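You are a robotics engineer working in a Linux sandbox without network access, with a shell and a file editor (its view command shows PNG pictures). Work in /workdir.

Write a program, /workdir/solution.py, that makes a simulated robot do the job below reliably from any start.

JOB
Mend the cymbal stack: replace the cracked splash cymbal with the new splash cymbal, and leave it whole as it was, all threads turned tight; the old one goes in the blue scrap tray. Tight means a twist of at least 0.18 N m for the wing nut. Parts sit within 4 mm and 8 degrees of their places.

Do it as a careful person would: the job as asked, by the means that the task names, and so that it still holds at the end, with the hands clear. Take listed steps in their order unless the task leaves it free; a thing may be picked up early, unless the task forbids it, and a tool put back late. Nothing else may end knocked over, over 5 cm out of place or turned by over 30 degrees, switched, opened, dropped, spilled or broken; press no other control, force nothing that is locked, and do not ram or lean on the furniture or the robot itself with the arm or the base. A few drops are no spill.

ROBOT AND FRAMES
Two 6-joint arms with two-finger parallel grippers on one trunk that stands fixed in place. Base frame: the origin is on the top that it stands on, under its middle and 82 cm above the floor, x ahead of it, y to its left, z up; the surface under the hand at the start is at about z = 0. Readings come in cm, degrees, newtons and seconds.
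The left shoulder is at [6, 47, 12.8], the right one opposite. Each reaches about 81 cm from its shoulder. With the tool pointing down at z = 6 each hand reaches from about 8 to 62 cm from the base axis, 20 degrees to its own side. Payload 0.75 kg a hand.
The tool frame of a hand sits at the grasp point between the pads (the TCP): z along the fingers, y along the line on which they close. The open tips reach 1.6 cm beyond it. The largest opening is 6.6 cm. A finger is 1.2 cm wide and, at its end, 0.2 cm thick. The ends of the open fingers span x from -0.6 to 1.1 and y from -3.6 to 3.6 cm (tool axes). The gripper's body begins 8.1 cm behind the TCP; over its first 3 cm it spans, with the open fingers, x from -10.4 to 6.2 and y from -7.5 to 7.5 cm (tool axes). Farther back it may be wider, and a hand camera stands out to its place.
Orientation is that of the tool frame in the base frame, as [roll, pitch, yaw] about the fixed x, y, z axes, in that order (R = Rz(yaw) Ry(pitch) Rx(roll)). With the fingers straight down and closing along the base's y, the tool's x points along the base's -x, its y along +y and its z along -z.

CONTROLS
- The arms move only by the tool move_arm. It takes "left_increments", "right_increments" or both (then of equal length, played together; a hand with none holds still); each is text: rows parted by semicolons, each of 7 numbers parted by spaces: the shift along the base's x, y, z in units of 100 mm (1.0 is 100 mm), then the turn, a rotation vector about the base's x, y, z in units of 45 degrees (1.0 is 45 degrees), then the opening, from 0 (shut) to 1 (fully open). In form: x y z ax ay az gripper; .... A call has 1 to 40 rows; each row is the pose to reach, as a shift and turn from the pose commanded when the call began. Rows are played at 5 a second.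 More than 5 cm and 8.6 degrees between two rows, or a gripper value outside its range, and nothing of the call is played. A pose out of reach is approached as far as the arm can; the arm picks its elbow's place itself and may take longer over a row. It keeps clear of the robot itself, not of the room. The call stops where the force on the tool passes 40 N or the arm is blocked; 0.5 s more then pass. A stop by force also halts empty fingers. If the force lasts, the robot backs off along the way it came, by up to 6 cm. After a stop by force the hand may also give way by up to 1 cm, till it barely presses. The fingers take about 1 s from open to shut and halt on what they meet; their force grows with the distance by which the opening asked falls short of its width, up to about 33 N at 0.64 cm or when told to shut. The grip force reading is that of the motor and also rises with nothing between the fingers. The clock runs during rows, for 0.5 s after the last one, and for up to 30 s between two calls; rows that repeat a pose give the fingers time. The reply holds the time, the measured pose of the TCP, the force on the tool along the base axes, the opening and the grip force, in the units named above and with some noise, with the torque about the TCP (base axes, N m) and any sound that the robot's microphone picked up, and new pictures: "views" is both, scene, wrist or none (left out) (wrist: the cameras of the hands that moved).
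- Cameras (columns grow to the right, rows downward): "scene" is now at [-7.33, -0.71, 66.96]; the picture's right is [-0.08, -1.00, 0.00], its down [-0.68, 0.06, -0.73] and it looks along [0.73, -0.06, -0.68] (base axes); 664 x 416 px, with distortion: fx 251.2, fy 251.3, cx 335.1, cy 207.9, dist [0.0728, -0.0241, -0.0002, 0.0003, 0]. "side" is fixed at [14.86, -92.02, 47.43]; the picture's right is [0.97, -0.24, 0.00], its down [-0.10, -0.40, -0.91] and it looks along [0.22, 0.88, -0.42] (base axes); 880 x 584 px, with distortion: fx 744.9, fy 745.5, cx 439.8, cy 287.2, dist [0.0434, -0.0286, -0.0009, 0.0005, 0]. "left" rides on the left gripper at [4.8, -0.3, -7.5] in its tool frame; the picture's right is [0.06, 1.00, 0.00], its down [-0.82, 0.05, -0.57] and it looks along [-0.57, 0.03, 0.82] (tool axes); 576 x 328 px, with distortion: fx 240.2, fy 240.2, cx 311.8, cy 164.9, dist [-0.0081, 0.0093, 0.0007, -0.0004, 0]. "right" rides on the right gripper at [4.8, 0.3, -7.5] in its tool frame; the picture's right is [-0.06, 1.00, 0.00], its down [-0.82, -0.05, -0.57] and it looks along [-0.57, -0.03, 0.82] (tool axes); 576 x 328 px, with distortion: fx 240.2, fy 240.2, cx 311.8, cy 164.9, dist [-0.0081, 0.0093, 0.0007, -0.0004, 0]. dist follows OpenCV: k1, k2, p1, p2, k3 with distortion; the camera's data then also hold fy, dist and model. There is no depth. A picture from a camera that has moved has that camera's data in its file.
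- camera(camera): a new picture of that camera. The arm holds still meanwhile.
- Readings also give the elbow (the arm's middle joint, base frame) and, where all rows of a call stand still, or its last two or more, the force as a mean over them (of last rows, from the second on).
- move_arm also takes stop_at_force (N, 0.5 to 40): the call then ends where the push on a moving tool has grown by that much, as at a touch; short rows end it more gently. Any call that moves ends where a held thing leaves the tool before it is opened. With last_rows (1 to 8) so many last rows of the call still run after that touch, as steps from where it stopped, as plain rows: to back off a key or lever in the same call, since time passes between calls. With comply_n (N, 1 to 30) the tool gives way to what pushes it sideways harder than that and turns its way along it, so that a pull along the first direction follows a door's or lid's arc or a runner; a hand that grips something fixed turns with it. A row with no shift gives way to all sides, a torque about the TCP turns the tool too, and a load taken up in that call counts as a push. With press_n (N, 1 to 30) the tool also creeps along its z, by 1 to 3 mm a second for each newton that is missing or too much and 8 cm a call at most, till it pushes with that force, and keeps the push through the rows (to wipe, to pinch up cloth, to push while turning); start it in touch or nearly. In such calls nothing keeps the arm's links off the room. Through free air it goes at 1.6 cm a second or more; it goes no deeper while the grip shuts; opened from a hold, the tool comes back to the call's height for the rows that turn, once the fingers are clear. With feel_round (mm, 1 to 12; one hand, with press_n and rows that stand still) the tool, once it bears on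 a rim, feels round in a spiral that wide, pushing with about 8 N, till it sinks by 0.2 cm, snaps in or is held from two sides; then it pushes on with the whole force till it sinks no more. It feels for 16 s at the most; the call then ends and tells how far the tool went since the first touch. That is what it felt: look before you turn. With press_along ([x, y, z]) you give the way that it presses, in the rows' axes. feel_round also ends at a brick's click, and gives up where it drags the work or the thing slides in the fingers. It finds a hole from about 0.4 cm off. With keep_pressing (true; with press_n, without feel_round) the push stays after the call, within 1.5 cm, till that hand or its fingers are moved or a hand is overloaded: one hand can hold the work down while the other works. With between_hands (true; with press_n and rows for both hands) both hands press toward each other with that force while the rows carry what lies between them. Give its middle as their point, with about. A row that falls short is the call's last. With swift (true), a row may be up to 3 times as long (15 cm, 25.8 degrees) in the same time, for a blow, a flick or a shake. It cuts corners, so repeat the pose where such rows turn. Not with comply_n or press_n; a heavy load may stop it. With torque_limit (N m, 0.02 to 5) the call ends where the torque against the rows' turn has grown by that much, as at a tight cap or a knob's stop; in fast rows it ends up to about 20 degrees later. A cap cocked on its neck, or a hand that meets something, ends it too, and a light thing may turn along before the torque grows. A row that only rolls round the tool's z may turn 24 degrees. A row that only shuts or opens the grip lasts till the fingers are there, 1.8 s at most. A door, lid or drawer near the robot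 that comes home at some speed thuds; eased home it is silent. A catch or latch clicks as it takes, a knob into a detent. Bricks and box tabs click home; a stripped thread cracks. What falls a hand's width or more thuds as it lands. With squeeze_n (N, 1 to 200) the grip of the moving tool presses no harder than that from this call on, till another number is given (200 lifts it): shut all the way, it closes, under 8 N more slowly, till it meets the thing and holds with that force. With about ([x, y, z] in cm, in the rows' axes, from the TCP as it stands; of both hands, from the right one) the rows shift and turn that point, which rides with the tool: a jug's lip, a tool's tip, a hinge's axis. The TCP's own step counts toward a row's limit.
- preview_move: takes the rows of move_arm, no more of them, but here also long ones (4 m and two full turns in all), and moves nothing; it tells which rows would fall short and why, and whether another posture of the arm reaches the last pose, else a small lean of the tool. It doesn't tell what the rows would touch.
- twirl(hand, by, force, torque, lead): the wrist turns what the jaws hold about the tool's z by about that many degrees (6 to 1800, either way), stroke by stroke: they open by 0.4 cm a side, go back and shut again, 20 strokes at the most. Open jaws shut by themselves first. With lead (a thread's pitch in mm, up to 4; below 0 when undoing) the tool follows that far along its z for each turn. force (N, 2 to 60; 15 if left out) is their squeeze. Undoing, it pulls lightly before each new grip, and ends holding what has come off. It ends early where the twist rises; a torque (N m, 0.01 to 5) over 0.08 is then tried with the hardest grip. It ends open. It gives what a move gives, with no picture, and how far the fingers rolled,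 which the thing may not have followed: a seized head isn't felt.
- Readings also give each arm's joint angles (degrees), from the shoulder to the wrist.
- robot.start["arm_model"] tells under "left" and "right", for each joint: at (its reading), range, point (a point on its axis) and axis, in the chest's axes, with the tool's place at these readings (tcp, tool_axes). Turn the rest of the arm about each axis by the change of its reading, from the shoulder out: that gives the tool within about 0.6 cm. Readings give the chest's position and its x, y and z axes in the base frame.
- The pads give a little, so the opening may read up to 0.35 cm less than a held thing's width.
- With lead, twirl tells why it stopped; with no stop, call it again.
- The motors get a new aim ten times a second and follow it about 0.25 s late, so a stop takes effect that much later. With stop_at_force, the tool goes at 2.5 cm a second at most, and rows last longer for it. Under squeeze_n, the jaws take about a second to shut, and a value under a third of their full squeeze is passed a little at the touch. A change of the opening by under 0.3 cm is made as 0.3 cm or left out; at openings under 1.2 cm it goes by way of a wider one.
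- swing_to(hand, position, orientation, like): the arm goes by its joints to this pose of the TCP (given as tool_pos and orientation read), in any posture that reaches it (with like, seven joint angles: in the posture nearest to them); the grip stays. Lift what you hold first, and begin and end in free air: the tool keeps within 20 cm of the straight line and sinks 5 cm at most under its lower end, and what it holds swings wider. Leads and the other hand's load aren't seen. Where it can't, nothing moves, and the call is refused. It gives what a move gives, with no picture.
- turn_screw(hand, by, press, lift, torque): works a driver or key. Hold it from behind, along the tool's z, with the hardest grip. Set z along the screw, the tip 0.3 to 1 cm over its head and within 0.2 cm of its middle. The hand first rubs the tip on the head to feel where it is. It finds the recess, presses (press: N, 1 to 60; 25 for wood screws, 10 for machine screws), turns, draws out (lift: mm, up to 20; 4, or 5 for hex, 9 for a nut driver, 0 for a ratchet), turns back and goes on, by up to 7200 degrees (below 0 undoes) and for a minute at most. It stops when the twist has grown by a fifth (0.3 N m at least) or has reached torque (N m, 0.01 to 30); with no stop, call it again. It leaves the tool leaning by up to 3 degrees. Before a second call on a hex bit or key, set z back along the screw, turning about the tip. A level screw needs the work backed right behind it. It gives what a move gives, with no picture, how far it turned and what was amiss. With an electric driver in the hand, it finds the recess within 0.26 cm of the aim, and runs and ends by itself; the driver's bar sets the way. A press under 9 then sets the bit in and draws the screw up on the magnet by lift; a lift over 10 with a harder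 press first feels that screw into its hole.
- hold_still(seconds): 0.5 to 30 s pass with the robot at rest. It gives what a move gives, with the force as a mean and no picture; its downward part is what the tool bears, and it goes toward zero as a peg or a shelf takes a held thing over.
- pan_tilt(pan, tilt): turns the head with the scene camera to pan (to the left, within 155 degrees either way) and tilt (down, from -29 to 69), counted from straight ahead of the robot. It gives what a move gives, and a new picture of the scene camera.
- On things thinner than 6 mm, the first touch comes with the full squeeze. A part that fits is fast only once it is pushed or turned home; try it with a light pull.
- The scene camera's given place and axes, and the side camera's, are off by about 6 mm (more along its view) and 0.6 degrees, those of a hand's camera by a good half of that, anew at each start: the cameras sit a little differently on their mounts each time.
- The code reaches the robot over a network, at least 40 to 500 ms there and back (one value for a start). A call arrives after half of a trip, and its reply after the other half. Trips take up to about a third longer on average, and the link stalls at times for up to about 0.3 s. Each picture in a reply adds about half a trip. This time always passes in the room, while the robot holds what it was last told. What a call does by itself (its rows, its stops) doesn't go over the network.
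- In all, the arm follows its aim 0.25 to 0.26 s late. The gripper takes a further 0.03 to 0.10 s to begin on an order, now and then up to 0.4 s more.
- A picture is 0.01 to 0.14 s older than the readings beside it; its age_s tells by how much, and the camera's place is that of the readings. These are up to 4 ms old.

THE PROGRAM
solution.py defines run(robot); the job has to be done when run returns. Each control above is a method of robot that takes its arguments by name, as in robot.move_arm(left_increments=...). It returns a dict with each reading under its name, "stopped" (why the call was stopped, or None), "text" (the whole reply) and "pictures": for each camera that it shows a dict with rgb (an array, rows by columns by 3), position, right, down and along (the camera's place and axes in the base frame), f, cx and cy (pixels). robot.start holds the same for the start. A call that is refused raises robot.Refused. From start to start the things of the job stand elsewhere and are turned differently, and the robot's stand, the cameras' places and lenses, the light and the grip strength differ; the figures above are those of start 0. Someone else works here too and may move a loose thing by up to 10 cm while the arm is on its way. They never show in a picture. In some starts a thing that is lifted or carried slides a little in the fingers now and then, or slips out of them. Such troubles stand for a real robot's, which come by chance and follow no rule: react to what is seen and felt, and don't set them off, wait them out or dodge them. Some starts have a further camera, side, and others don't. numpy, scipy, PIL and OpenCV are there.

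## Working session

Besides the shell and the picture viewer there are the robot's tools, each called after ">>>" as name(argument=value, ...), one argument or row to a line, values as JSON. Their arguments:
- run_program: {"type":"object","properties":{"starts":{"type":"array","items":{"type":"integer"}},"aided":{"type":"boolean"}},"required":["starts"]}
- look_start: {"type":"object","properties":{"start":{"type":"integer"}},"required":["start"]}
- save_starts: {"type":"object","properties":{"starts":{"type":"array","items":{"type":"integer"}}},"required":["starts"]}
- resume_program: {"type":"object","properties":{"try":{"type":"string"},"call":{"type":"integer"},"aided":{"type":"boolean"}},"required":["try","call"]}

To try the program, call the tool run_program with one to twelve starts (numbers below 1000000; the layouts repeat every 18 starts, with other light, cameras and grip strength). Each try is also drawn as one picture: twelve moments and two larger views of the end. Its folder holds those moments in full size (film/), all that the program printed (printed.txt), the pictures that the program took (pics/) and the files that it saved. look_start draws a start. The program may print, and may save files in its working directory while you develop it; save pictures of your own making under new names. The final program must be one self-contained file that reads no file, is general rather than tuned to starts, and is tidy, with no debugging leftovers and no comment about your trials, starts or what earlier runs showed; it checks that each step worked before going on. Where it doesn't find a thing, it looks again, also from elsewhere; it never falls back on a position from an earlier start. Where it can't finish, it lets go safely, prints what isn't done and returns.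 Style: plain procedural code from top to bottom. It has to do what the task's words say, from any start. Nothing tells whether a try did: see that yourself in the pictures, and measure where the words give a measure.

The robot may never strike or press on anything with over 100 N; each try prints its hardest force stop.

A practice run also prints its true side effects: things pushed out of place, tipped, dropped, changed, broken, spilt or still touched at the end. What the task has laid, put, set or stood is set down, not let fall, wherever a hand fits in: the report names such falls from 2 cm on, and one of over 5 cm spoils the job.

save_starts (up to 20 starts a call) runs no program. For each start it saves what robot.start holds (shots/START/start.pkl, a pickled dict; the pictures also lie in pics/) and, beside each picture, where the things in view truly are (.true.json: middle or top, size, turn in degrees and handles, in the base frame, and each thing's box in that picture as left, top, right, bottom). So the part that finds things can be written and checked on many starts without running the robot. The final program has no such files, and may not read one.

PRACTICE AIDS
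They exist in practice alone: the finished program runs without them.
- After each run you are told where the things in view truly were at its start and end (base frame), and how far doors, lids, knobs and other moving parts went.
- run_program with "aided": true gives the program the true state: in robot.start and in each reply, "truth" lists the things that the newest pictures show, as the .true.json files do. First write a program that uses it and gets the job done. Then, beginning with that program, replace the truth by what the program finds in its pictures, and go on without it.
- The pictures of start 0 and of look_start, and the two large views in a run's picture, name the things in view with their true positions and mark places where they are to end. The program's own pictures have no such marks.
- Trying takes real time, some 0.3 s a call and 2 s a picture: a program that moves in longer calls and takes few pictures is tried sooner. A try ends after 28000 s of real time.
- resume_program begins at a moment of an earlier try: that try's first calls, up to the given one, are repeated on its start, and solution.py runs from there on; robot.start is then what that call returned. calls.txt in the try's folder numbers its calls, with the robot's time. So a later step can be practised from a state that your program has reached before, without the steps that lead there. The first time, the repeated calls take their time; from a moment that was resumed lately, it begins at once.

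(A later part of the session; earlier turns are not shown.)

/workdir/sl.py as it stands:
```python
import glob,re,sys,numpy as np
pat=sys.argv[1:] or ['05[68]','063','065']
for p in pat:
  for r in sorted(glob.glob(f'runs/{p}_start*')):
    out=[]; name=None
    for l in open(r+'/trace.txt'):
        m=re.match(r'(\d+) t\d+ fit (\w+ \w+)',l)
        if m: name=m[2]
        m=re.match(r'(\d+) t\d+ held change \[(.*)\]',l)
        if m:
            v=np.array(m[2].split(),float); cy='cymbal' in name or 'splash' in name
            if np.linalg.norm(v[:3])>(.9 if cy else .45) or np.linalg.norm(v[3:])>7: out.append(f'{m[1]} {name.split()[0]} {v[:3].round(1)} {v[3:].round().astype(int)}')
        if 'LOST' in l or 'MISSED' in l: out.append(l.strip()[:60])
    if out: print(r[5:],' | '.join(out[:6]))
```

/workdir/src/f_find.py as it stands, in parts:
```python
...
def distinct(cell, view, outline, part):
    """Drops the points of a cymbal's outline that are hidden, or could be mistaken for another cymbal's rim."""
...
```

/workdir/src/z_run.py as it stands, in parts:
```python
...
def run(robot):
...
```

>>> run_program(
  starts=[170,171,172,173,174,175,176,177,178,179,180,181],
  aided=true,
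)

```text
start 170: the program ran to its end; ended at 1021 s after 477 calls; force stops 0; side effects: none; picture: runs/077_start170/film.png
truly, at the start (base frame, cm): new splash cymbal middle [29.3, 26.0, 5.4], turned -90.0 degrees; bell cymbal middle [28.3, 0.0, 10.0], turned -90.0 degrees; wing nut middle [28.3, 0.0, 12.4], turned -90.0 degrees; cracked splash cymbal middle [28.3, 0.0, 7.2], turned -90.0 degrees; scrap top [25.8, -25.0, 1.2], turned -90.0 degrees; cymbal leaflet middle [52.1, -8.5, 13.3], turned -87.0 degrees; cymbal stand middle [28.3, 0.0, 6.9], turned -90.0 degrees; blue scrap tray middle [25.8, -25.0, 2.2], turned -90.0 degrees; cymbal board middle [25.8, -0.5, 3.8], turned -90.0 degrees
truly, at the end (base frame, cm): new splash cymbal middle [28.2, 0.2, 7.2], turned -56.0 degrees; bell cymbal middle [28.2, 0.0, 10.0], turned -72.0 degrees; wing nut middle [28.3, 0.1, 12.3], turned 118.0 degrees; cracked splash cymbal middle [27.1, -24.5, 2.4], turned -62.0 degrees; scrap top [25.8, -25.0, 1.2], turned -90.0 degrees; blue scrap tray middle [25.8, -25.0, 2.2], turned -90.0 degrees
Done: the new splash is on the stack, the wing nut is tight, the cracked splash is in the tray.

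start 171: the program ran to its end; ended at 943 s after 482 calls; force stops 0; side effects: none; picture: runs/077_start171/film.png
truly, at the start (base frame, cm): new splash cymbal middle [29.3, 26.0, 5.4], turned -90.0 degrees; bell cymbal middle [28.3, 0.0, 10.0], turned -90.0 degrees; wing nut middle [28.3, 0.0, 12.4], turned -90.0 degrees; cracked splash cymbal middle [28.3, 0.0, 7.2], turned -90.0 degrees; scrap top [25.8, -25.0, 1.2], turned -90.0 degrees; cymbal stand middle [28.3, 0.0, 6.9], turned -90.0 degrees; cymbal leaflet middle [53.1, -11.0, 13.3], turned -91.0 degrees; cymbal board middle [25.8, -0.5, 3.8], turned -90.0 degrees; blue scrap tray middle [25.8, -25.0, 2.2], turned -90.0 degrees
truly, at the end (base frame, cm): new splash cymbal middle [28.3, 0.1, 7.2], turned -74.0 degrees; bell cymbal middle [28.2, 0.0, 10.0], turned -75.0 degrees; wing nut middle [28.3, 0.0, 12.3], turned 121.0 degrees; cracked splash cymbal middle [27.3, -25.8, 2.4], turned -54.0 degrees; scrap top [25.8, -25.0, 1.2], turned -90.0 degrees; blue scrap tray middle [25.8, -25.0, 2.2], turned -90.0 degrees
Done: the new splash is on the stack, the wing nut is tight, the cracked splash is in the tray.

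start 172: the program ran to its end; ended at 1130 s after 467 calls; force stops 0; side effects: none; picture: runs/077_start172/film.png
truly, at the start (base frame, cm): new splash cymbal middle [34.3, 21.0, 5.4], turned -90.0 degrees; bell cymbal middle [33.3, -5.0, 10.0], turned -90.0 degrees; wing nut middle [33.3, -5.0, 12.4], turned -90.0 degrees; cracked splash cymbal middle [33.3, -5.0, 7.2], turned -90.0 degrees; scrap top [30.8, -30.0, 1.2], turned -90.0 degrees; cymbal stand middle [33.3, -5.0, 6.9], turned -90.0 degrees; cymbal board middle [30.8, -5.5, 3.8], turned -90.0 degrees; blue scrap tray middle [30.8, -30.0, 2.2], turned -90.0 degrees; cymbal leaflet middle [56.6, -2.9, 13.3], turned -91.0 degrees
truly, at the end (base frame, cm): new splash cymbal middle [33.3, -4.9, 7.2], turned -81.0 degrees; thick felt middle [33.3, -5.0, 9.5], turned -165.0 degrees; bell cymbal middle [33.2, -5.1, 10.0], turned -83.0 degrees; wing nut middle [33.3, -5.0, 12.3], turned 57.0 degrees; cracked splash cymbal middle [32.2, -29.6, 2.4], turned -72.0 degrees; scrap top [30.9, -30.0, 1.2], turned -90.0 degrees; blue scrap tray middle [30.9, -30.0, 2.2], turned -90.0 degrees; cymbal stand middle [33.3, -5.0, 6.9], turned -90.0 degrees; cymbal board middle [30.8, -5.5, 3.8], turned -90.0 degrees
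Done: the new splash is on the stack, the wing nut is tight, the cracked splash is in the tray.

start 173: the program ran to its end; ended at 964 s after 474 calls; force stops 0; side effects: none; picture: runs/077_start173/film.png
truly, at the start (base frame, cm): new splash cymbal middle [29.3, 26.0, 5.4], turned -90.0 degrees; bell cymbal middle [28.3, 0.0, 10.0], turned -90.0 degrees; wing nut middle [28.3, 0.0, 12.4], turned -90.0 degrees; cracked splash cymbal middle [28.3, 0.0, 7.2], turned -90.0 degrees; scrap top [25.8, -25.0, 1.2], turned -90.0 degrees; cymbal stand middle [28.3, 0.0, 6.9], turned -90.0 degrees; cymbal leaflet middle [52.2, -3.4, 13.3], turned -87.0 degrees; cymbal board middle [25.8, -0.5, 3.8], turned -90.0 degrees; blue scrap tray middle [25.8, -25.0, 2.2], turned -90.0 degrees
truly, at the end (base frame, cm): new splash cymbal middle [28.2, 0.2, 7.2], turned -75.0 degrees; bell cymbal middle [28.1, 0.0, 10.0], turned -75.0 degrees; wing nut middle [28.3, 0.1, 12.3], turned 117.0 degrees; cracked splash cymbal middle [27.3, -23.7, 2.4], turned -80.0 degrees; scrap top [25.8, -25.0, 1.2], turned -90.0 degrees; blue scrap tray middle [25.8, -25.0, 2.2], turned -90.0 degrees
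Done: the new splash is on the stack, the wing nut is tight, the cracked splash is in the tray.

start 174: the program ran to its end; ended at 996 s after 479 calls; force stops 0; side effects: none; picture: runs/077_start174/film.png
truly, at the start (base frame, cm): new splash cymbal middle [29.3, 26.0, 5.4], turned -90.0 degrees; bell cymbal middle [28.3, 0.0, 10.0], turned -90.0 degrees; wing nut middle [28.3, 0.0, 12.4], turned -90.0 degrees; cracked splash cymbal middle [28.3, 0.0, 7.2], turned -90.0 degrees; scrap top [25.8, -25.0, 1.2], turned -90.0 degrees; cymbal stand middle [28.3, 0.0, 6.9], turned -90.0 degrees; cymbal leaflet middle [51.9, 0.5, 13.3], turned -91.0 degrees; blue scrap tray middle [25.8, -25.0, 2.2], turned -90.0 degrees; cymbal board middle [25.8, -0.5, 3.8], turned -90.0 degrees
truly, at the end (base frame, cm): new splash cymbal middle [28.2, 0.1, 7.2], turned -67.0 degrees; bell cymbal middle [28.2, 0.0, 10.0], turned -71.0 degrees; wing nut middle [28.3, 0.0, 12.3], turned 113.0 degrees; cracked splash cymbal middle [27.0, -24.2, 2.4], turned -71.0 degrees; scrap top [25.8, -25.0, 1.2], turned -90.0 degrees; blue scrap tray middle [25.8, -25.0, 2.2], turned -90.0 degrees
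Done: the new splash is on the stack, the wing nut is tight, the cracked splash is in the tray.

start 175: the program ran to its end; ended at 1027 s after 470 calls; force stops 0; side effects: none; picture: runs/077_start175/film.png
truly, at the start (base frame, cm): new splash cymbal middle [29.3, 26.0, 5.4], turned -90.0 degrees; bell cymbal middle [28.3, 0.0, 10.0], turned -90.0 degrees; wing nut middle [28.3, 0.0, 12.4], turned -90.0 degrees; cracked splash cymbal middle [28.3, 0.0, 7.2], turned -90.0 degrees; scrap top [25.8, -25.0, 1.2], turned -90.0 degrees; cymbal stand middle [28.3, 0.0, 6.9], turned -90.0 degrees; blue scrap tray middle [25.8, -25.0, 2.2], turned -90.0 degrees; cymbal leaflet middle [52.6, -4.7, 13.3], turned -92.0 degrees; cymbal board middle [25.8, -0.5, 3.8], turned -90.0 degrees
truly, at the end (base frame, cm): new splash cymbal middle [28.2, 0.1, 7.2], turned -65.0 degrees; bell cymbal middle [28.3, 0.0, 10.0], turned -76.0 degrees; wing nut middle [28.3, 0.1, 12.3], turned 132.0 degrees; cracked splash cymbal middle [26.7, -24.5, 2.4], turned -63.0 degrees; scrap top [25.8, -25.0, 1.2], turned -90.0 degrees; blue scrap tray middle [25.8, -25.0, 2.2], turned -90.0 degrees
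Done: the new splash is on the stack, the wing nut is tight, the cracked splash is in the tray.

start 176: the program ran to its end; ended at 1299 s after 526 calls; force stops 0; side effects: none; picture: runs/077_start176/film.png
truly, at the start (base frame, cm): new splash cymbal middle [34.3, 31.0, 5.4], turned -90.0 degrees; bell cymbal middle [33.3, 5.0, 10.0], turned -90.0 degrees; wing nut middle [33.3, 5.0, 12.4], turned -90.0 degrees; cracked splash cymbal middle [33.3, 5.0, 7.2], turned -90.0 degrees; scrap top [30.8, -20.0, 1.2], turned -90.0 degrees; blue scrap tray middle [30.8, -20.0, 2.2], turned -90.0 degrees; cymbal stand middle [33.3, 5.0, 6.9], turned -90.0 degrees; cymbal board middle [30.8, 4.5, 3.8], turned -90.0 degrees; cymbal leaflet middle [57.3, 10.2, 13.3], turned -89.0 degrees
truly, at the end (base frame, cm): new splash cymbal middle [33.2, 5.2, 7.2], turned -97.0 degrees; bell cymbal middle [33.1, 5.1, 10.0], turned -86.0 degrees; wing nut middle [33.3, 5.1, 12.3], turned 125.0 degrees; cracked splash cymbal middle [29.3, -19.2, 2.4], turned -104.0 degrees; scrap top [30.8, -20.0, 1.2], turned -90.0 degrees; blue scrap tray middle [30.8, -20.0, 2.2], turned -90.0 degrees; cymbal stand middle [33.3, 5.1, 6.9], turned -90.0 degrees; cymbal board middle [30.8, 4.5, 3.8], turned -90.0 degrees
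Setback: the red felt slipped out of the fingers.
Done: the new splash is on the stack, the wing nut is tight, the cracked splash is in the tray.

start 177: the program ran to its end; ended at 971 s after 490 calls; force stops 0; side effects: none; picture: runs/077_start177/film.png
truly, at the start (base frame, cm): new splash cymbal middle [39.3, 21.0, 5.4], turned -90.0 degrees; bell cymbal middle [38.3, -5.0, 10.0], turned -90.0 degrees; wing nut middle [38.3, -5.0, 12.4], turned -90.0 degrees; cracked splash cymbal middle [38.3, -5.0, 7.2], turned -90.0 degrees; scrap top [35.8, -30.0, 1.2], turned -90.0 degrees; cymbal stand middle [38.3, -5.0, 6.9], turned -90.0 degrees; blue scrap tray middle [35.8, -30.0, 2.2], turned -90.0 degrees; cymbal board middle [35.8, -5.5, 3.8], turned -90.0 degrees; cymbal leaflet middle [63.4, 2.6, 13.3], turned -90.0 degrees
truly, at the end (base frame, cm): new splash cymbal middle [38.2, -4.9, 7.2], turned -89.0 degrees; thick felt middle [38.3, -5.0, 9.5], turned -153.0 degrees; bell cymbal middle [38.3, -5.0, 10.0], turned -87.0 degrees; wing nut middle [38.3, -5.0, 12.3], turned 57.0 degrees; cracked splash cymbal middle [37.2, -29.9, 2.4], turned -69.0 degrees; scrap top [35.9, -30.0, 1.2], turned -90.0 degrees; blue scrap tray middle [35.9, -30.0, 2.2], turned -90.0 degrees
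Done: the new splash is on the stack, the wing nut is tight, the cracked splash is in the tray.

start 178: the program ran to its end; ended at 972 s after 458 calls; force stops 0; side effects: none; picture: runs/077_start178/film.png
truly, at the start (base frame, cm): new splash cymbal middle [34.3, 21.0, 5.4], turned -90.0 degrees; bell cymbal middle [33.3, -5.0, 10.0], turned -90.0 degrees; wing nut middle [33.3, -5.0, 12.4], turned -90.0 degrees; cracked splash cymbal middle [33.3, -5.0, 7.2], turned -90.0 degrees; scrap top [30.8, -30.0, 1.2], turned -90.0 degrees; blue scrap tray middle [30.8, -30.0, 2.2], turned -90.0 degrees; cymbal stand middle [33.3, -5.0, 6.9], turned -90.0 degrees; cymbal board middle [30.8, -5.5, 3.8], turned -90.0 degrees; cymbal leaflet middle [57.7, -3.8, 13.3], turned -92.0 degrees
truly, at the end (base frame, cm): new splash cymbal middle [33.3, -4.9, 7.2], turned -81.0 degrees; thick felt middle [33.3, -5.0, 9.5], turned -172.0 degrees; bell cymbal middle [33.2, -5.0, 10.0], turned -83.0 degrees; wing nut middle [33.3, -5.0, 12.3], turned 57.0 degrees; cracked splash cymbal middle [32.3, -29.7, 2.4], turned -73.0 degrees; scrap top [30.9, -30.0, 1.2], turned -90.0 degrees; blue scrap tray middle [30.9, -30.0, 2.2], turned -90.0 degrees; cymbal stand middle [33.3, -5.0, 6.9], turned -90.0 degrees; cymbal board middle [30.8, -5.5, 3.8], turned -90.0 degrees
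Done: the new splash is on the stack, the wing nut is tight, the cracked splash is in the tray.

start 179: the program ran to its end; ended at 1049 s after 461 calls; force stops 0; side effects: none; picture: runs/077_start179/film.png
truly, at the start (base frame, cm): new splash cymbal middle [34.3, 31.0, 5.4], turned -90.0 degrees; bell cymbal middle [33.3, 5.0, 10.0], turned -90.0 degrees; wing nut middle [33.3, 5.0, 12.4], turned -90.0 degrees; cracked splash cymbal middle [33.3, 5.0, 7.2], turned -90.0 degrees; scrap top [30.8, -20.0, 1.2], turned -90.0 degrees; blue scrap tray middle [30.8, -20.0, 2.2], turned -90.0 degrees; cymbal stand middle [33.3, 5.0, 6.9], turned -90.0 degrees; cymbal board middle [30.8, 4.5, 3.8], turned -90.0 degrees; cymbal leaflet middle [56.4, 4.1, 13.3], turned -90.0 degrees
truly, at the end (base frame, cm): new splash cymbal middle [33.3, 5.1, 7.2], turned -78.0 degrees; bell cymbal middle [33.2, 4.9, 10.0], turned -78.0 degrees; wing nut middle [33.3, 5.0, 12.3], turned 84.0 degrees; cracked splash cymbal middle [29.4, -19.5, 2.4], turned -107.0 degrees; scrap top [30.8, -20.0, 1.2], turned -90.0 degrees; blue scrap tray middle [30.8, -20.0, 2.2], turned -90.0 degrees; cymbal stand middle [33.3, 5.0, 6.9], turned -90.0 degrees; cymbal board middle [30.8, 4.5, 3.8], turned -90.0 degrees
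Done: the new splash is on the stack, the wing nut is tight, the cracked splash is in the tray.

start 180: the program ran to its end; ended at 925 s after 465 calls; force stops 0; side effects: none; picture: runs/077_start180/film.png
truly, at the start (base frame, cm): new splash cymbal middle [39.3, 16.0, 5.4], turned -90.0 degrees; bell cymbal middle [38.3, -10.0, 10.0], turned -90.0 degrees; wing nut middle [38.3, -10.0, 12.4], turned -90.0 degrees; cracked splash cymbal middle [38.3, -10.0, 7.2], turned -90.0 degrees; scrap top [35.8, -35.0, 1.2], turned -90.0 degrees; blue scrap tray middle [35.8, -35.0, 2.2], turned -90.0 degrees; cymbal stand middle [38.3, -10.0, 6.9], turned -90.0 degrees; cymbal board middle [35.8, -10.5, 3.8], turned -90.0 degrees; cymbal leaflet middle [61.7, -15.8, 13.3], turned -88.0 degrees
truly, at the end (base frame, cm): new splash cymbal middle [38.2, -10.0, 7.2], turned -100.0 degrees; thick felt middle [38.2, -10.1, 9.5], turned -143.0 degrees; bell cymbal middle [38.2, -10.2, 10.0], turned -140.0 degrees; wing nut middle [38.2, -10.1, 12.3], turned 60.0 degrees; cracked splash cymbal middle [37.3, -36.0, 2.4], turned -58.0 degrees; scrap top [35.9, -35.0, 1.2], turned -90.0 degrees; blue scrap tray middle [35.9, -35.0, 2.2], turned -90.0 degrees; cymbal stand middle [38.2, -10.1, 6.9], turned -90.0 degrees; cymbal board middle [35.8, -10.5, 3.8], turned -90.0 degrees
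Done: the new splash is on the stack, the wing nut is tight, the cracked splash is in the tray.

start 181: the program ran to its end; ended at 1110 s after 481 calls; force stops 0; side effects: none; picture: runs/077_start181/film.png
truly, at the start (base frame, cm): new splash cymbal middle [39.3, 36.0, 5.4], turned -90.0 degrees; bell cymbal middle [38.3, 10.0, 10.0], turned -90.0 degrees; wing nut middle [38.3, 10.0, 12.4], turned -90.0 degrees; cracked splash cymbal middle [38.3, 10.0, 7.2], turned -90.0 degrees; scrap top [35.8, -15.0, 1.2], turned -90.0 degrees; blue scrap tray middle [35.8, -15.0, 2.2], turned -90.0 degrees; cymbal stand middle [38.3, 10.0, 6.9], turned -90.0 degrees; cymbal board middle [35.8, 9.5, 3.8], turned -90.0 degrees; cymbal leaflet middle [62.7, 6.3, 13.3], turned -89.0 degrees
truly, at the end (base frame, cm): new splash cymbal middle [38.2, 10.1, 7.2], turned -25.0 degrees; bell cymbal middle [38.1, 10.0, 10.0], turned -78.0 degrees; wing nut middle [38.3, 10.0, 12.3], turned 131.0 degrees; cracked splash cymbal middle [34.3, -14.3, 2.4], turned -103.0 degrees; scrap top [35.8, -15.0, 1.2], turned -90.0 degrees; blue scrap tray middle [35.8, -15.0, 2.2], turned -90.0 degrees; cymbal stand middle [38.3, 10.0, 6.9], turned -90.0 degrees; cymbal board middle [35.8, 9.5, 3.8], turned -90.0 degrees
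Done: the new splash is on the stack, the wing nut is tight, the cracked splash is in the tray.
```

```bash
cd /workdir; rm -rf old/src_1520; cp -r src old/src_1520; grep -H "LOST" runs/0[5-7]*/trace.txt | sed 's/runs\///; s/\/trace.txt//' | grep -v "^069_start1[34][^2]\|^07[0-3]" | cut -c1-110; ls -d runs/0[5-7]* | sed 's/.*start//' | sort -un | wc -l; python - <<'EOF'
import glob,re,collections,subprocess
c=collections.Counter(); seen=set()
for r in ('058','060','061','063','064','065','066','067','069','074','075','077'):
    for l in subprocess.run(f'python sl.py {r}',shell=True,capture_output=True,text=True).stdout.splitlines():
        s=l.split()[0].split('start')[1]
        for m in re.finditer(r'\d+ (red|new|bell|cracked|wing) \[',l):
            if (s,m.group(1)) not in seen: seen.add((s,m.group(1))); c[m.group(1)]+=1
print(c)
EOF
n=$(grep -n LOST runs/077_start176/trace.txt | head -1 | cut -d: -f1); sed -n "$((n-2)),$((n+70))p" runs/077_start176/trace.txt | grep "STEP\|LOST\|plan\|NOTE again\|guess" | cut -c1-170 | head -24
```

```text
065_start114:149 t336 LOST wing nut 0.00 [22.74 -2.48 27.16]
067_start126:272 t712 LOST red felt 0.00 [28.2  -8.76 10.81]
069_start142:160 t437 LOST bell cymbal 0.00 [31.1  -1.44 16.69]
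074_start152:298 t716 LOST wing nut 0.00 [16.19 -9.54  5.76]
077_start176:255 t687 LOST red felt 0.20 [31.89  4.8  16.21]
108
Counter({'wing': 13, 'bell': 9, 'new': 9, 'red': 5, 'cracked': 1})
254 t681 plan left {'room': np.float64(6.014256995216829)}
255 t687 LOST red felt 0.20 [31.89  4.8  16.21]
256 t687 STEP ['new splash'] lost ['red felt'] held [None, 'bell cymbal']
259 t691 NOTE again red felt true [-21.2  -2.    1.6] tilt 90 yaw 4.00 err [21.01  2.04  7.72]
259 t691 guesses [(0.59, [-21.3, -2.0, 0.0], 90), (0.55, [-21.0, -1.7, 0.0], 90), (0.38, [-21.0, -1.7, 0.0], 90), (0.34, [-21.0, -2.0, 0.0], 0)]
261 t695 guesses [(0.69, [-21.3, -1.9, 0.0], 90), (0.54, [-21.3, -1.9, 0.0], 90), (0.32, [-21.3, -2.2, 0.0], 0), (0.29, [-21.0, -1.9, 0.0], 90)]
261 t695 NOTE again red felt true [-21.2  -2.    1.6] tilt 90 yaw 4.00 err [-0.02 -0.01 -0.09]
261 t695 STEP ['new splash'] lost [] held [None, 'bell cymbal']
262 t701 plan left {'room': 1.2, 'opening': 0.787878787878788}
264 t705 NOTE again red felt true [-21.2  -2.    1.6] tilt 90 yaw 4.00 err [-0.01  0.03 -0.07]
269 t718 STEP ['new splash'] lost [] held ['red felt', 'bell cymbal']
269 t718 plan left {'room': 1.5166666666666668}
276 t737 NOTE again red felt true [ 5.  47.7  1.2] tilt 180 yaw 3.00 err [-0.06  0.09 -0.08]
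276 t737 STEP ['new splash'] lost [] held [None, 'bell cymbal']
276 t737 plan left {'room': np.float64(2.99851287100123), 'opening': 0.787878787878788}
279 t745 NOTE again red felt true [ 5.  47.7  1.2] tilt 180 yaw 3.00 err [-0.09  0.03 -0.09]
284 t758 STEP ['new splash'] lost [] held ['red felt', 'bell cymbal']
284 t758 plan left {'room': np.float64(6.0420612162993015)}
```

```bash
cd /workdir && wc -l src/*.py
```

```text
  131 src/a_head.py
  232 src/b_arm.py
  195 src/c_room.py
  270 src/d_see.py
  114 src/d_see_parts.py
  124 src/e_learn.py
  230 src/f_find.py
  484 src/g_handle.py
  190 src/h_nut.py
  155 src/z_run.py
 2125 total
```

```bash
cd /workdir && cat build.py && cat mk && cat chk.py
```

```text
"""build.py job.py [final]: joins src/a..y and the given run part into solution.py"""
import sys, glob, re
parts=[open(f).read() for f in sorted(glob.glob('/workdir/src/[a-y]_*.py'))]+[open(sys.argv[1]).read()]
text=''.join(parts)
if len(sys.argv)>2:
    text=''.join(l for l in text.splitlines(True) if not l.rstrip().endswith('#dev'))
else:
    text=text.replace('import numpy as np\n','import numpy as np\nimport sys; sys.path.insert(0,"/workdir")\nfrom devtrace import *\n',1)
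open('/workdir/solution.py' if len(sys.argv)<4 else sys.argv[3],'w').write(text)
#!/bin/bash
cd /workdir; cat xt.py src/z_run.py > /tmp/job.py; python build.py /tmp/job.py && python -c "import ast;ast.parse(open('solution.py').read())" && python -m pyflakes solution.py 2>/dev/null | grep -v "devtrace\|may be undefined"
exit 0
# unused / undefined names in the final build
import ast,sys,builtins,re
src=open(sys.argv[1] if len(sys.argv)>1 else 'solution.py').read(); tree=ast.parse(src)
top={}
for n in tree.body:
    if isinstance(n,(ast.FunctionDef,ast.ClassDef)): 
        if n.name in top: print('twice',n.name)
        top[n.name]=n
    elif isinstance(n,ast.Assign):
        for t in ast.walk(n):
            if isinstance(t,ast.Name) and isinstance(t.ctx,ast.Store): top[t.id]=n
    elif isinstance(n,(ast.Import,ast.ImportFrom)):
        for a in n.names: top[a.asname or a.name]=n
loads={t.id for t in ast.walk(tree) if isinstance(t,ast.Name) and isinstance(t.ctx,ast.Load)}
print('unused:',[k for k in top if k not in loads and k!='run'])
for n in tree.body:
    if isinstance(n,ast.FunctionDef):
        st={t.id for t in ast.walk(n) if isinstance(t,ast.Name) and isinstance(t.ctx,ast.Store)}
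        args={a.arg for t in ast.walk(n) if isinstance(t,ast.arguments) for a in t.args+t.kwonlyargs+[x for x in (t.vararg,t.kwarg) if x]}
        inner={t.name for t in ast.walk(n) if isinstance(t,(ast.FunctionDef,ast.ExceptHandler))}
        ld={t.id for t in ast.walk(n) if isinstance(t,ast.Name) and isinstance(t.ctx,ast.Load)}
        bad=ld-st-args-inner-set(top)-set(dir(builtins))
        if bad: print('undefined in',n.name,bad)
        un=(st|args)-ld-{'_'}
        if un: print('unused in',n.name,un)
        sh=(st|args)&{k for k,v in top.items() if not isinstance(v,ast.Assign)}
        if sh: print('shadows in',n.name,sh)
attrs=set(re.findall(r'\.(\w+)',src))
print('lines',src.count('\n'),'long',[i+1 for i,l in enumerate(src.splitlines()) if len(l)>124], 'dev' in src)
```

```bash
cd /workdir && cat src/a_head.py src/b_arm.py
```

```text
"""Mend the cymbal stack.

The stack is taken apart from the top (wing nut, bell cymbal, red felt, cracked splash), the
cracked splash is laid in the scrap tray, and the stack is built up again with the new splash.

Lengths are in cm and angles in degrees. A pose is a 4 x 4 matrix in the base frame. The joints
read a few degrees wrong, so each arm first learns its errors by looking at the cymbals.
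"""
from itertools import product
from types import SimpleNamespace

import cv2
import numpy as np
from scipy.spatial import ConvexHull
from scipy.spatial.transform import Rotation

UP = np.array([0.0, 0.0, 1.0])
HANDS = ("left", "right")

# The parts. Places on the board are counted from the foot of the stand's rod, with x away from
# the robot; heights of a part are counted from its lowest point.
MAT_MIDDLE, MAT_SIZE, MAT_TOP = (-2.5, -0.5), (27.6, 73.7), 0.8
TRAY_MIDDLE, TRAY_WIDTH, TRAY_FLOOR, TRAY_TOP = (-2.5, -25.0), 23.4, 1.2, 3.5
NEW_PEG, SPARE_PEG = (1.0, 26.0), (-12.5, 13.0)
ROD_TOP = 13.0
NEW_RIM, SPLASH_RIM, FELT_SEAT, BELL_RIM, NUT_SEAT = 4.24, 6.15, 8.4, 9.13, 11.0
SPLASH = SimpleNamespace(radius=10.0, height=2.2, slope=10.0)
BELL = SimpleNamespace(radius=7.0, height=1.85, slope=12.0)
DOME_RADIUS, BASE_RADIUS, BASE_TOP = 4.0, 6.6, 3.5
THREAD_PITCH, THREAD_LENGTH = 0.125, 0.76
# The nut and the felt stand up by themselves from leans up to UPRIGHT. A cymbal on the rod leans less than ASKEW.
UPRIGHT, ASKEW = 55.0, 3.0
# The wrist's reading (N m) at which the nut counts as firm: 0.18, the wrist's friction and a margin.
FIRM = 0.3


class Unfinished(Exception):
    """The job cannot go on."""


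class Missed(Exception):
    """A step did not work and can be tried again."""


# ---------------------------------------------------------------------------------- geometry

def unit(v):
    return np.asarray(v, float) / (np.linalg.norm(v) + 1e-12)


def cross(a, b):
    return np.array([a[1] * b[2] - a[2] * b[1], a[2] * b[0] - a[0] * b[2], a[0] * b[1] - a[1] * b[0]])


def rotation(vector):
    return cv2.Rodrigues(np.radians(np.asarray(vector, float)))[0]


def rotation_vector(matrix):
    return Rotation.from_matrix(matrix[:3, :3]).as_rotvec(degrees=True)


def pose_of(place=(0, 0, 0), axes=np.eye(3)):
    pose = np.eye(4)
    pose[:3, :3], pose[:3, 3] = axes, place
    return pose


def inverse(pose):
    return pose_of(-pose[:3, 3] @ pose[:3, :3], pose[:3, :3].T)


def carry(pose, points):
    return (np.reshape(points, (-1, 3)) @ pose[:3, :3].T + pose[:3, 3]).reshape(np.shape(points))


def shifted(pose, shift):
    return pose_of(pose[:3, 3] + shift, pose[:3, :3])


def turning(vector, pivot=(0, 0, 0)):
    axes = rotation(vector)
    return pose_of(pivot - axes @ np.asarray(pivot, float), axes)


def nudge(change, pivot):
    """The motion that turns by change[3:] about the pivot and shifts by change[:3]."""
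    return shifted(turning(change[3:], pivot), change[:3])


def change_of(motion, pivot):
    return np.r_[carry(motion, pivot) - pivot, rotation_vector(motion)]


def difference(goal, pose):
    return np.r_[goal[:3, 3] - pose[:3, 3], rotation_vector(goal[:3, :3] @ pose[:3, :3].T)]


def between(first, last, share):
    return nudge(difference(last, first) * share, first[:3, 3]) @ first


def axes_from(z, x):
    z = unit(z)
    x = unit(x - z * np.dot(x, z))
    return np.column_stack([x, cross(z, x), z])


def heading(azimuth):
    return np.array([np.cos(np.radians(azimuth)), np.sin(np.radians(azimuth)), 0.0])


def azimuth_of(v):
    return np.degrees(np.arctan2(v[1], v[0]))


def angle_between(a, b):
    return np.degrees(np.arctan2(np.linalg.norm(cross(a, b)), np.dot(a, b)))


def angle_about(axis, a, b):
    return np.degrees(np.arctan2(axis @ cross(a, b), a @ b - (a @ axis) * (b @ axis)))


def tool_axes(azimuth, pitch, roll):
    """Fingers toward the azimuth, pitched down; the camera is below at roll 0 and left at 90."""
    z = heading(azimuth) * np.cos(np.radians(pitch)) - UP * np.sin(np.radians(pitch))
    left = heading(azimuth + 90)
    return axes_from(z, cross(left, z) * np.cos(np.radians(roll)) + left * np.sin(np.radians(roll)))


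# -------------------------------------------------------------------------------- the arms

JOINTS = [0, 1, 3, 4, 5, 6]
# Half the band within which friction keeps each joint from following its command.
PLAY = np.array([0.12, 0.58, 0.42, 0.16, 0.16, 0.18])
# How far each joint gives under the weight of a level upper arm, forearm and hand.
GIVE = np.array([[0, 0.9, 0, 0, 0, 0], [0, 0.55, 0.4, 0, 0, 0], [0, 0.15, 0.08, 0.48, 0.25, 0]])
# Likely size of an arm's errors: joint zeros, its foot's shift and lean, the camera's mount.
ERROR_SIZE = np.array([1.2, 1.0, 1.0, 3.0, 2.0, 2.0, 0.7, 0.7, 0.3, 0.4, 0.4, 0.3, 0.3, 0.3, 0.35, 0.35, 0.35])


def chain(arm, angles):
    """The tool's pose at these joint angles, with a point on each joint's axis and the axes."""
    motion, points, axes = np.eye(4), [], []
    for point, axis, angle in zip(arm.points, arm.axes, angles):
        points.append(carry(motion, point))
        axes.append(motion[:3, :3] @ axis)
        motion = motion @ turning(axis * angle, point)
    return motion @ arm.tool, np.array(points), np.array(axes)


def jacobian(arm, angles):
    tool, points, axes = chain(arm, angles)
    return np.vstack([np.radians(np.cross(axes, tool[:3, 3] - points)).T, axes.T])


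def droop(arm, angles):
    tool, points, axes = chain(arm, angles)
    links = np.array([unit(points[2] - points[1]), unit(points[4] - points[2]), tool[:3, 2]])
    return (GIVE * (np.cross(UP, links) @ axes.T)).sum(axis=0)


def footing(arm, errors):
    return nudge(np.r_[errors[6:11], 0], arm.points[0])


def true_tool(arm, angles=None, errors=None):
    angles = arm.angles if angles is None else angles
    errors = arm.errors if errors is None else errors
    return footing(arm, errors) @ chain(arm, angles + errors[:6])[0]


def true_camera(arm, angles, errors):
    return true_tool(arm, angles, errors) @ nudge(errors[11:], arm.mount[:3, 3]) @ arm.mount


def angles_for(arm, pose):
    """The joint readings at which the tool truly has this pose, or None."""
    pose = inverse(footing(arm, arm.errors)) @ pose
    shoulder, elbow, wrist = arm.points[[1, 2, 4]]
    upper, fore, hand = elbow - shoulder, wrist - elbow, arm.tool[:3, 3] - wrist
    reach = pose[:3, 3] - pose[:3, 2] * np.linalg.norm(hand) - shoulder
    bend = (reach @ reach - upper @ upper - fore @ fore) / (2 * np.linalg.norm(upper) * np.linalg.norm(fore))
    if abs(bend) > 1:
        return None
    axes, q = arm.axes, np.zeros(6)
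    q[0] = angle_about(axes[0], cross(axes[1], UP), reach)
    q[2] = np.degrees(np.arccos(bend)) - angle_about(axes[2], upper, fore)
    q[1] = angle_about(axes[1], upper + rotation(axes[2] * q[2]) @ fore, rotation(-axes[0] * q[0]) @ reach)
    rest = chain(arm, q)[0][:3, :3]
    rest = arm.tool[:3, :3] @ rest.T @ pose[:3, :3] @ arm.tool[:3, :3].T
    q[4] = angle_between(hand, rest @ hand)
    q[3] = angle_about(axes[3], rotation(axes[4] * q[4]) @ hand, rest @ hand)
    q[5] = angle_about(axes[5], axes[4], rotation(-axes[4] * q[4]) @ rotation(-axes[3] * q[3]) @ rest @ axes[4])
    for _ in range(2):
        slope = jacobian(arm, q)
        q += np.linalg.solve(slope.T @ slope + 1e-4 * np.eye(6), slope.T @ difference(pose, chain(arm, q)[0]))
    q -= arm.errors[:6]
    return q if (q > arm.limits[:, 0]).all() and (q < arm.limits[:, 1]).all() else None


def set_up_arm(start, name):
    model = start["arm_model"][name]
    chest = pose_of(start["chest position"], axes_from(start["chest axes"][2], np.array(start["chest axes"][0])))
    arm = SimpleNamespace(name=name, side=1 if name == "left" else -1, limits=np.array(model["range"])[JOINTS])
    arm.points = carry(chest, np.array(model["point"])[JOINTS])
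    arm.axes = np.array([chest[:3, :3] @ unit(model["axis"][i]) for i in JOINTS])
    arm.tool = chest @ pose_of(model["tcp"], axes_from(model["tool_axes"][2], np.array(model["tool_axes"][0])))
    at = np.array(model["at"])[JOINTS]
    arm.tool, arm.points, arm.axes = chain(arm, -at)
    arm.mount = inverse(chain(arm, at)[0]) @ given_pose(start["pictures"][name])
    arm.errors, arm.spread, arm.sightings = np.zeros(len(ERROR_SIZE)), np.diag(ERROR_SIZE ** 2), []
    arm.command, arm.in_step = at, False
    arm.opening, arm.held = 1.0, None
    return arm


def take_readings(cell, reply):
    """Keeps a reply's readings; the tool's place refines the coarsely rounded joint angles."""
    cell.reply = reply
    for arm in cell.arms.values():
        angles = np.array(reply[arm.name + "_joint angles"])[JOINTS]
        slope = jacobian(arm, angles)[:3]
        miss = reply[arm.name + "_tool_pos"] - chain(arm, angles)[0][:3, 3]
        arm.angles = angles + slope.T @ np.linalg.solve(slope @ slope.T + 0.1 * np.eye(3), miss)
        arm.width = reply[arm.name + "_gripper_width"]
        arm.force = np.array(reply[arm.name + "_ft_force"])  #dev
        if arm.held and arm.width < arm.held.gripped_width / 2:
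            trace("LOST", arm.held.name, arm.width, carry(true_tool(arm), arm.held.in_hand[:3, 3]))  #dev
            let_go(arm, None)
    return reply


def note_held(arm, part, in_hand):
    arm.held, part.pose, part.in_hand, part.gripped_width = part, None, in_hand, arm.width


def let_go(arm, pose):
    """Notes that the hand's part now rests at this pose, or somewhere unknown."""
    arm.held.pose, arm.held.last_pose = pose, true_tool(arm) @ arm.held.in_hand if pose is None else pose
    arm.held = None


def send_rows(cell, arm, commands, openings, **options):
    """Plays commanded joint angles as rows. Returns why the call was stopped, or None."""
    first, openings = chain(arm, arm.command)[0], np.broadcast_to(openings, len(commands))
    rows, turn = [], np.zeros(3)
    for angles, opening in zip(commands, openings):
        change = difference(chain(arm, angles)[0], first)
        turn = min(change[3:], change[3:] - 360 * unit(change[3:]), key=lambda v: np.linalg.norm(v - turn))
        rows.append(np.r_[change[:3] / 10, turn / 45, opening])
    text = "; ".join(" ".join(f"{value:.5f}" for value in row) for row in rows)
    part = arm.held
    reply = take_readings(cell, cell.robot.move_arm(views="none", **{arm.name + "_increments": text}, **options))
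    arm.command, arm.opening = commands[-1], openings[-1]
    if reply["stopped"] or np.abs(arm.command - arm.angles).max() > 6:
        arm.command, arm.in_step = arm.angles - droop(arm, arm.angles), False
    if part and not arm.held:
        raise Missed(f"the {part.name} slipped out of the fingers")
    return reply["stopped"]


def get_in_step(cell, arm):
    """Rows count from the commanded pose, which is unknown after a stop: this sets it anew."""
    position, orientation, angles = (cell.reply[f"{arm.name}_{key}"] for key in ("tool_pos", "orientation", "joint angles"))
    arm.command, arm.in_step = arm.angles, True
    take_readings(cell, cell.robot.swing_to(hand=arm.name, position=position, orientation=orientation, like=angles))


def play(cell, arm, path, opening=None):
    """Leads the joints through a list of angles, each command ahead by the joint's friction band."""
    lead = np.clip(arm.command + droop(arm, arm.angles) - arm.angles, -PLAY, PLAY)
    commands = [arm.command]
    for before, angles in zip([arm.angles] + list(path), path):
        lead = np.clip(lead + 4 * (angles - before), -PLAY, PLAY)
        commands += in_rows(arm, commands[-1], angles - droop(arm, angles) + lead, 4.5, 7.0)
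    commands = commands[1:] + commands[-1:]
    while commands:
        count = 1
        while count < min(40, len(commands)) and angle_turned(arm, arm.command, commands[count]) < 110:
            count += 1
        stopped = send_rows(cell, arm, commands[:count], arm.opening if opening is None else opening)
        if stopped:
            return stopped
        commands = commands[count:]
    return None


def angle_turned(arm, first, last):
    return np.linalg.norm(difference(chain(arm, last)[0], chain(arm, first)[0])[3:])


def in_rows(arm, first, last, step=3.0, turn=6.0):
    """A straight line in joint space, cut into rows."""
    parts = 1 + int(np.abs(last - first).max() / 15)
    poses = [chain(arm, angles)[0] for angles in np.linspace(first, last, parts + 1)]
    steps = np.linalg.norm([difference(b, a).reshape(2, 3) for a, b in zip(poses, poses[1:])], axis=2)
    return list(np.linspace(first, last, 2 + int(parts * (steps / [step, turn]).max()))[1:])


def line_of(arm, poses, step):
    """Joint angles along straight lines from the present pose through these poses."""
    path, before = [], true_tool(arm)
    for pose in poses:
        change = difference(pose, before)
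        count = int(np.ceil(max(np.linalg.norm(change[:3]) / step, np.linalg.norm(change[3:]) / min(5, 4 * step), 1)))
        path += [angles_for(arm, between(before, pose, (k + 1) / count)) for k in range(count)]
        before = pose
    if any(angles is None for angles in path) or np.abs(np.diff([arm.angles] + path, axis=0)).max() > 40:
        raise Missed(f"the {arm.name} arm cannot follow a line that the step needs")
    return path


def glide(cell, arm, *poses, step=1.0, opening=None):
    if play(cell, arm, line_of(arm, poses, step), opening):
        raise Missed(f"the {arm.name} hand met something in its way")


def settle(cell, arm, pose, within=(0.08, 0.08, 0.25), point=(0, 0, 0)):
    """Trims the joints until this point of the tool is within these distances of its place.

    The shoulder and the elbow move in jerks, so they are left alone where the others can do it.
    """
    point, allowed = np.asarray(point, float), np.r_[within, 1.2, 1.2, 1.2]
    for _ in range(12):
        tool = true_tool(arm)
        miss = change_of(pose @ inverse(tool), carry(tool, point)) / allowed
        if np.abs(miss).max() < 1:
            return True
        slope = jacobian(arm, arm.angles)
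        slope[:3] += np.cross(np.radians(slope[3:]).T, tool[:3, :3] @ point).T
        for used in ([1, 0, 0, 1, 1, 1], [1, 0, 1, 1, 1, 1], [1, 1, 0, 1, 1, 1], [1, 1, 1, 1, 1, 1]):
            effect = slope * used / allowed[:, None]
            trim = np.linalg.solve(effect.T @ effect + 0.2 * np.eye(6), effect.T @ miss)
            if np.abs(miss - effect @ trim).max() < 0.65:
                break
        ahead = arm.command + droop(arm, arm.angles) - arm.angles
        slack = np.sign(trim) * np.maximum(0, 0.9 * PLAY - np.sign(trim) * ahead)
        change = np.where(np.abs(trim) > 0.04, slack + 0.75 * trim, 0)
        shares = np.linspace(0, 1, 4 + int(np.abs(change).max()))[1:]
        if send_rows(cell, arm, [arm.command + change * share for share in [*shares, 1]], arm.opening):
            break
    trace("settle failed", miss)  #dev
    return False


def twist_of(arm, angles=None):
    """The last joint's angle, counted clockwise as seen from behind the hand."""
    return (arm.angles if angles is None else angles)[5] * np.sign(arm.axes[5] @ arm.tool[:3, 2])


def roll_hand(cell, arm, angle, step=15.0, rests=1, **options):
    """Turns the last joint alone, clockwise as seen from behind the hand."""
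    count = max(1, int(np.ceil(abs(angle) / (step if arm.in_step else min(step, 8)))))
    turns = np.outer(np.minimum(np.arange(count + rests) + 1, count) / count, np.eye(6)[5] * twist_of(arm, [angle] * 6))
    return send_rows(cell, arm, arm.command + turns, arm.opening, **options)


def set_fingers(cell, arm, opening, rows=2, **options):
    return send_rows(cell, arm, [arm.command] * rows, opening, **options)
```

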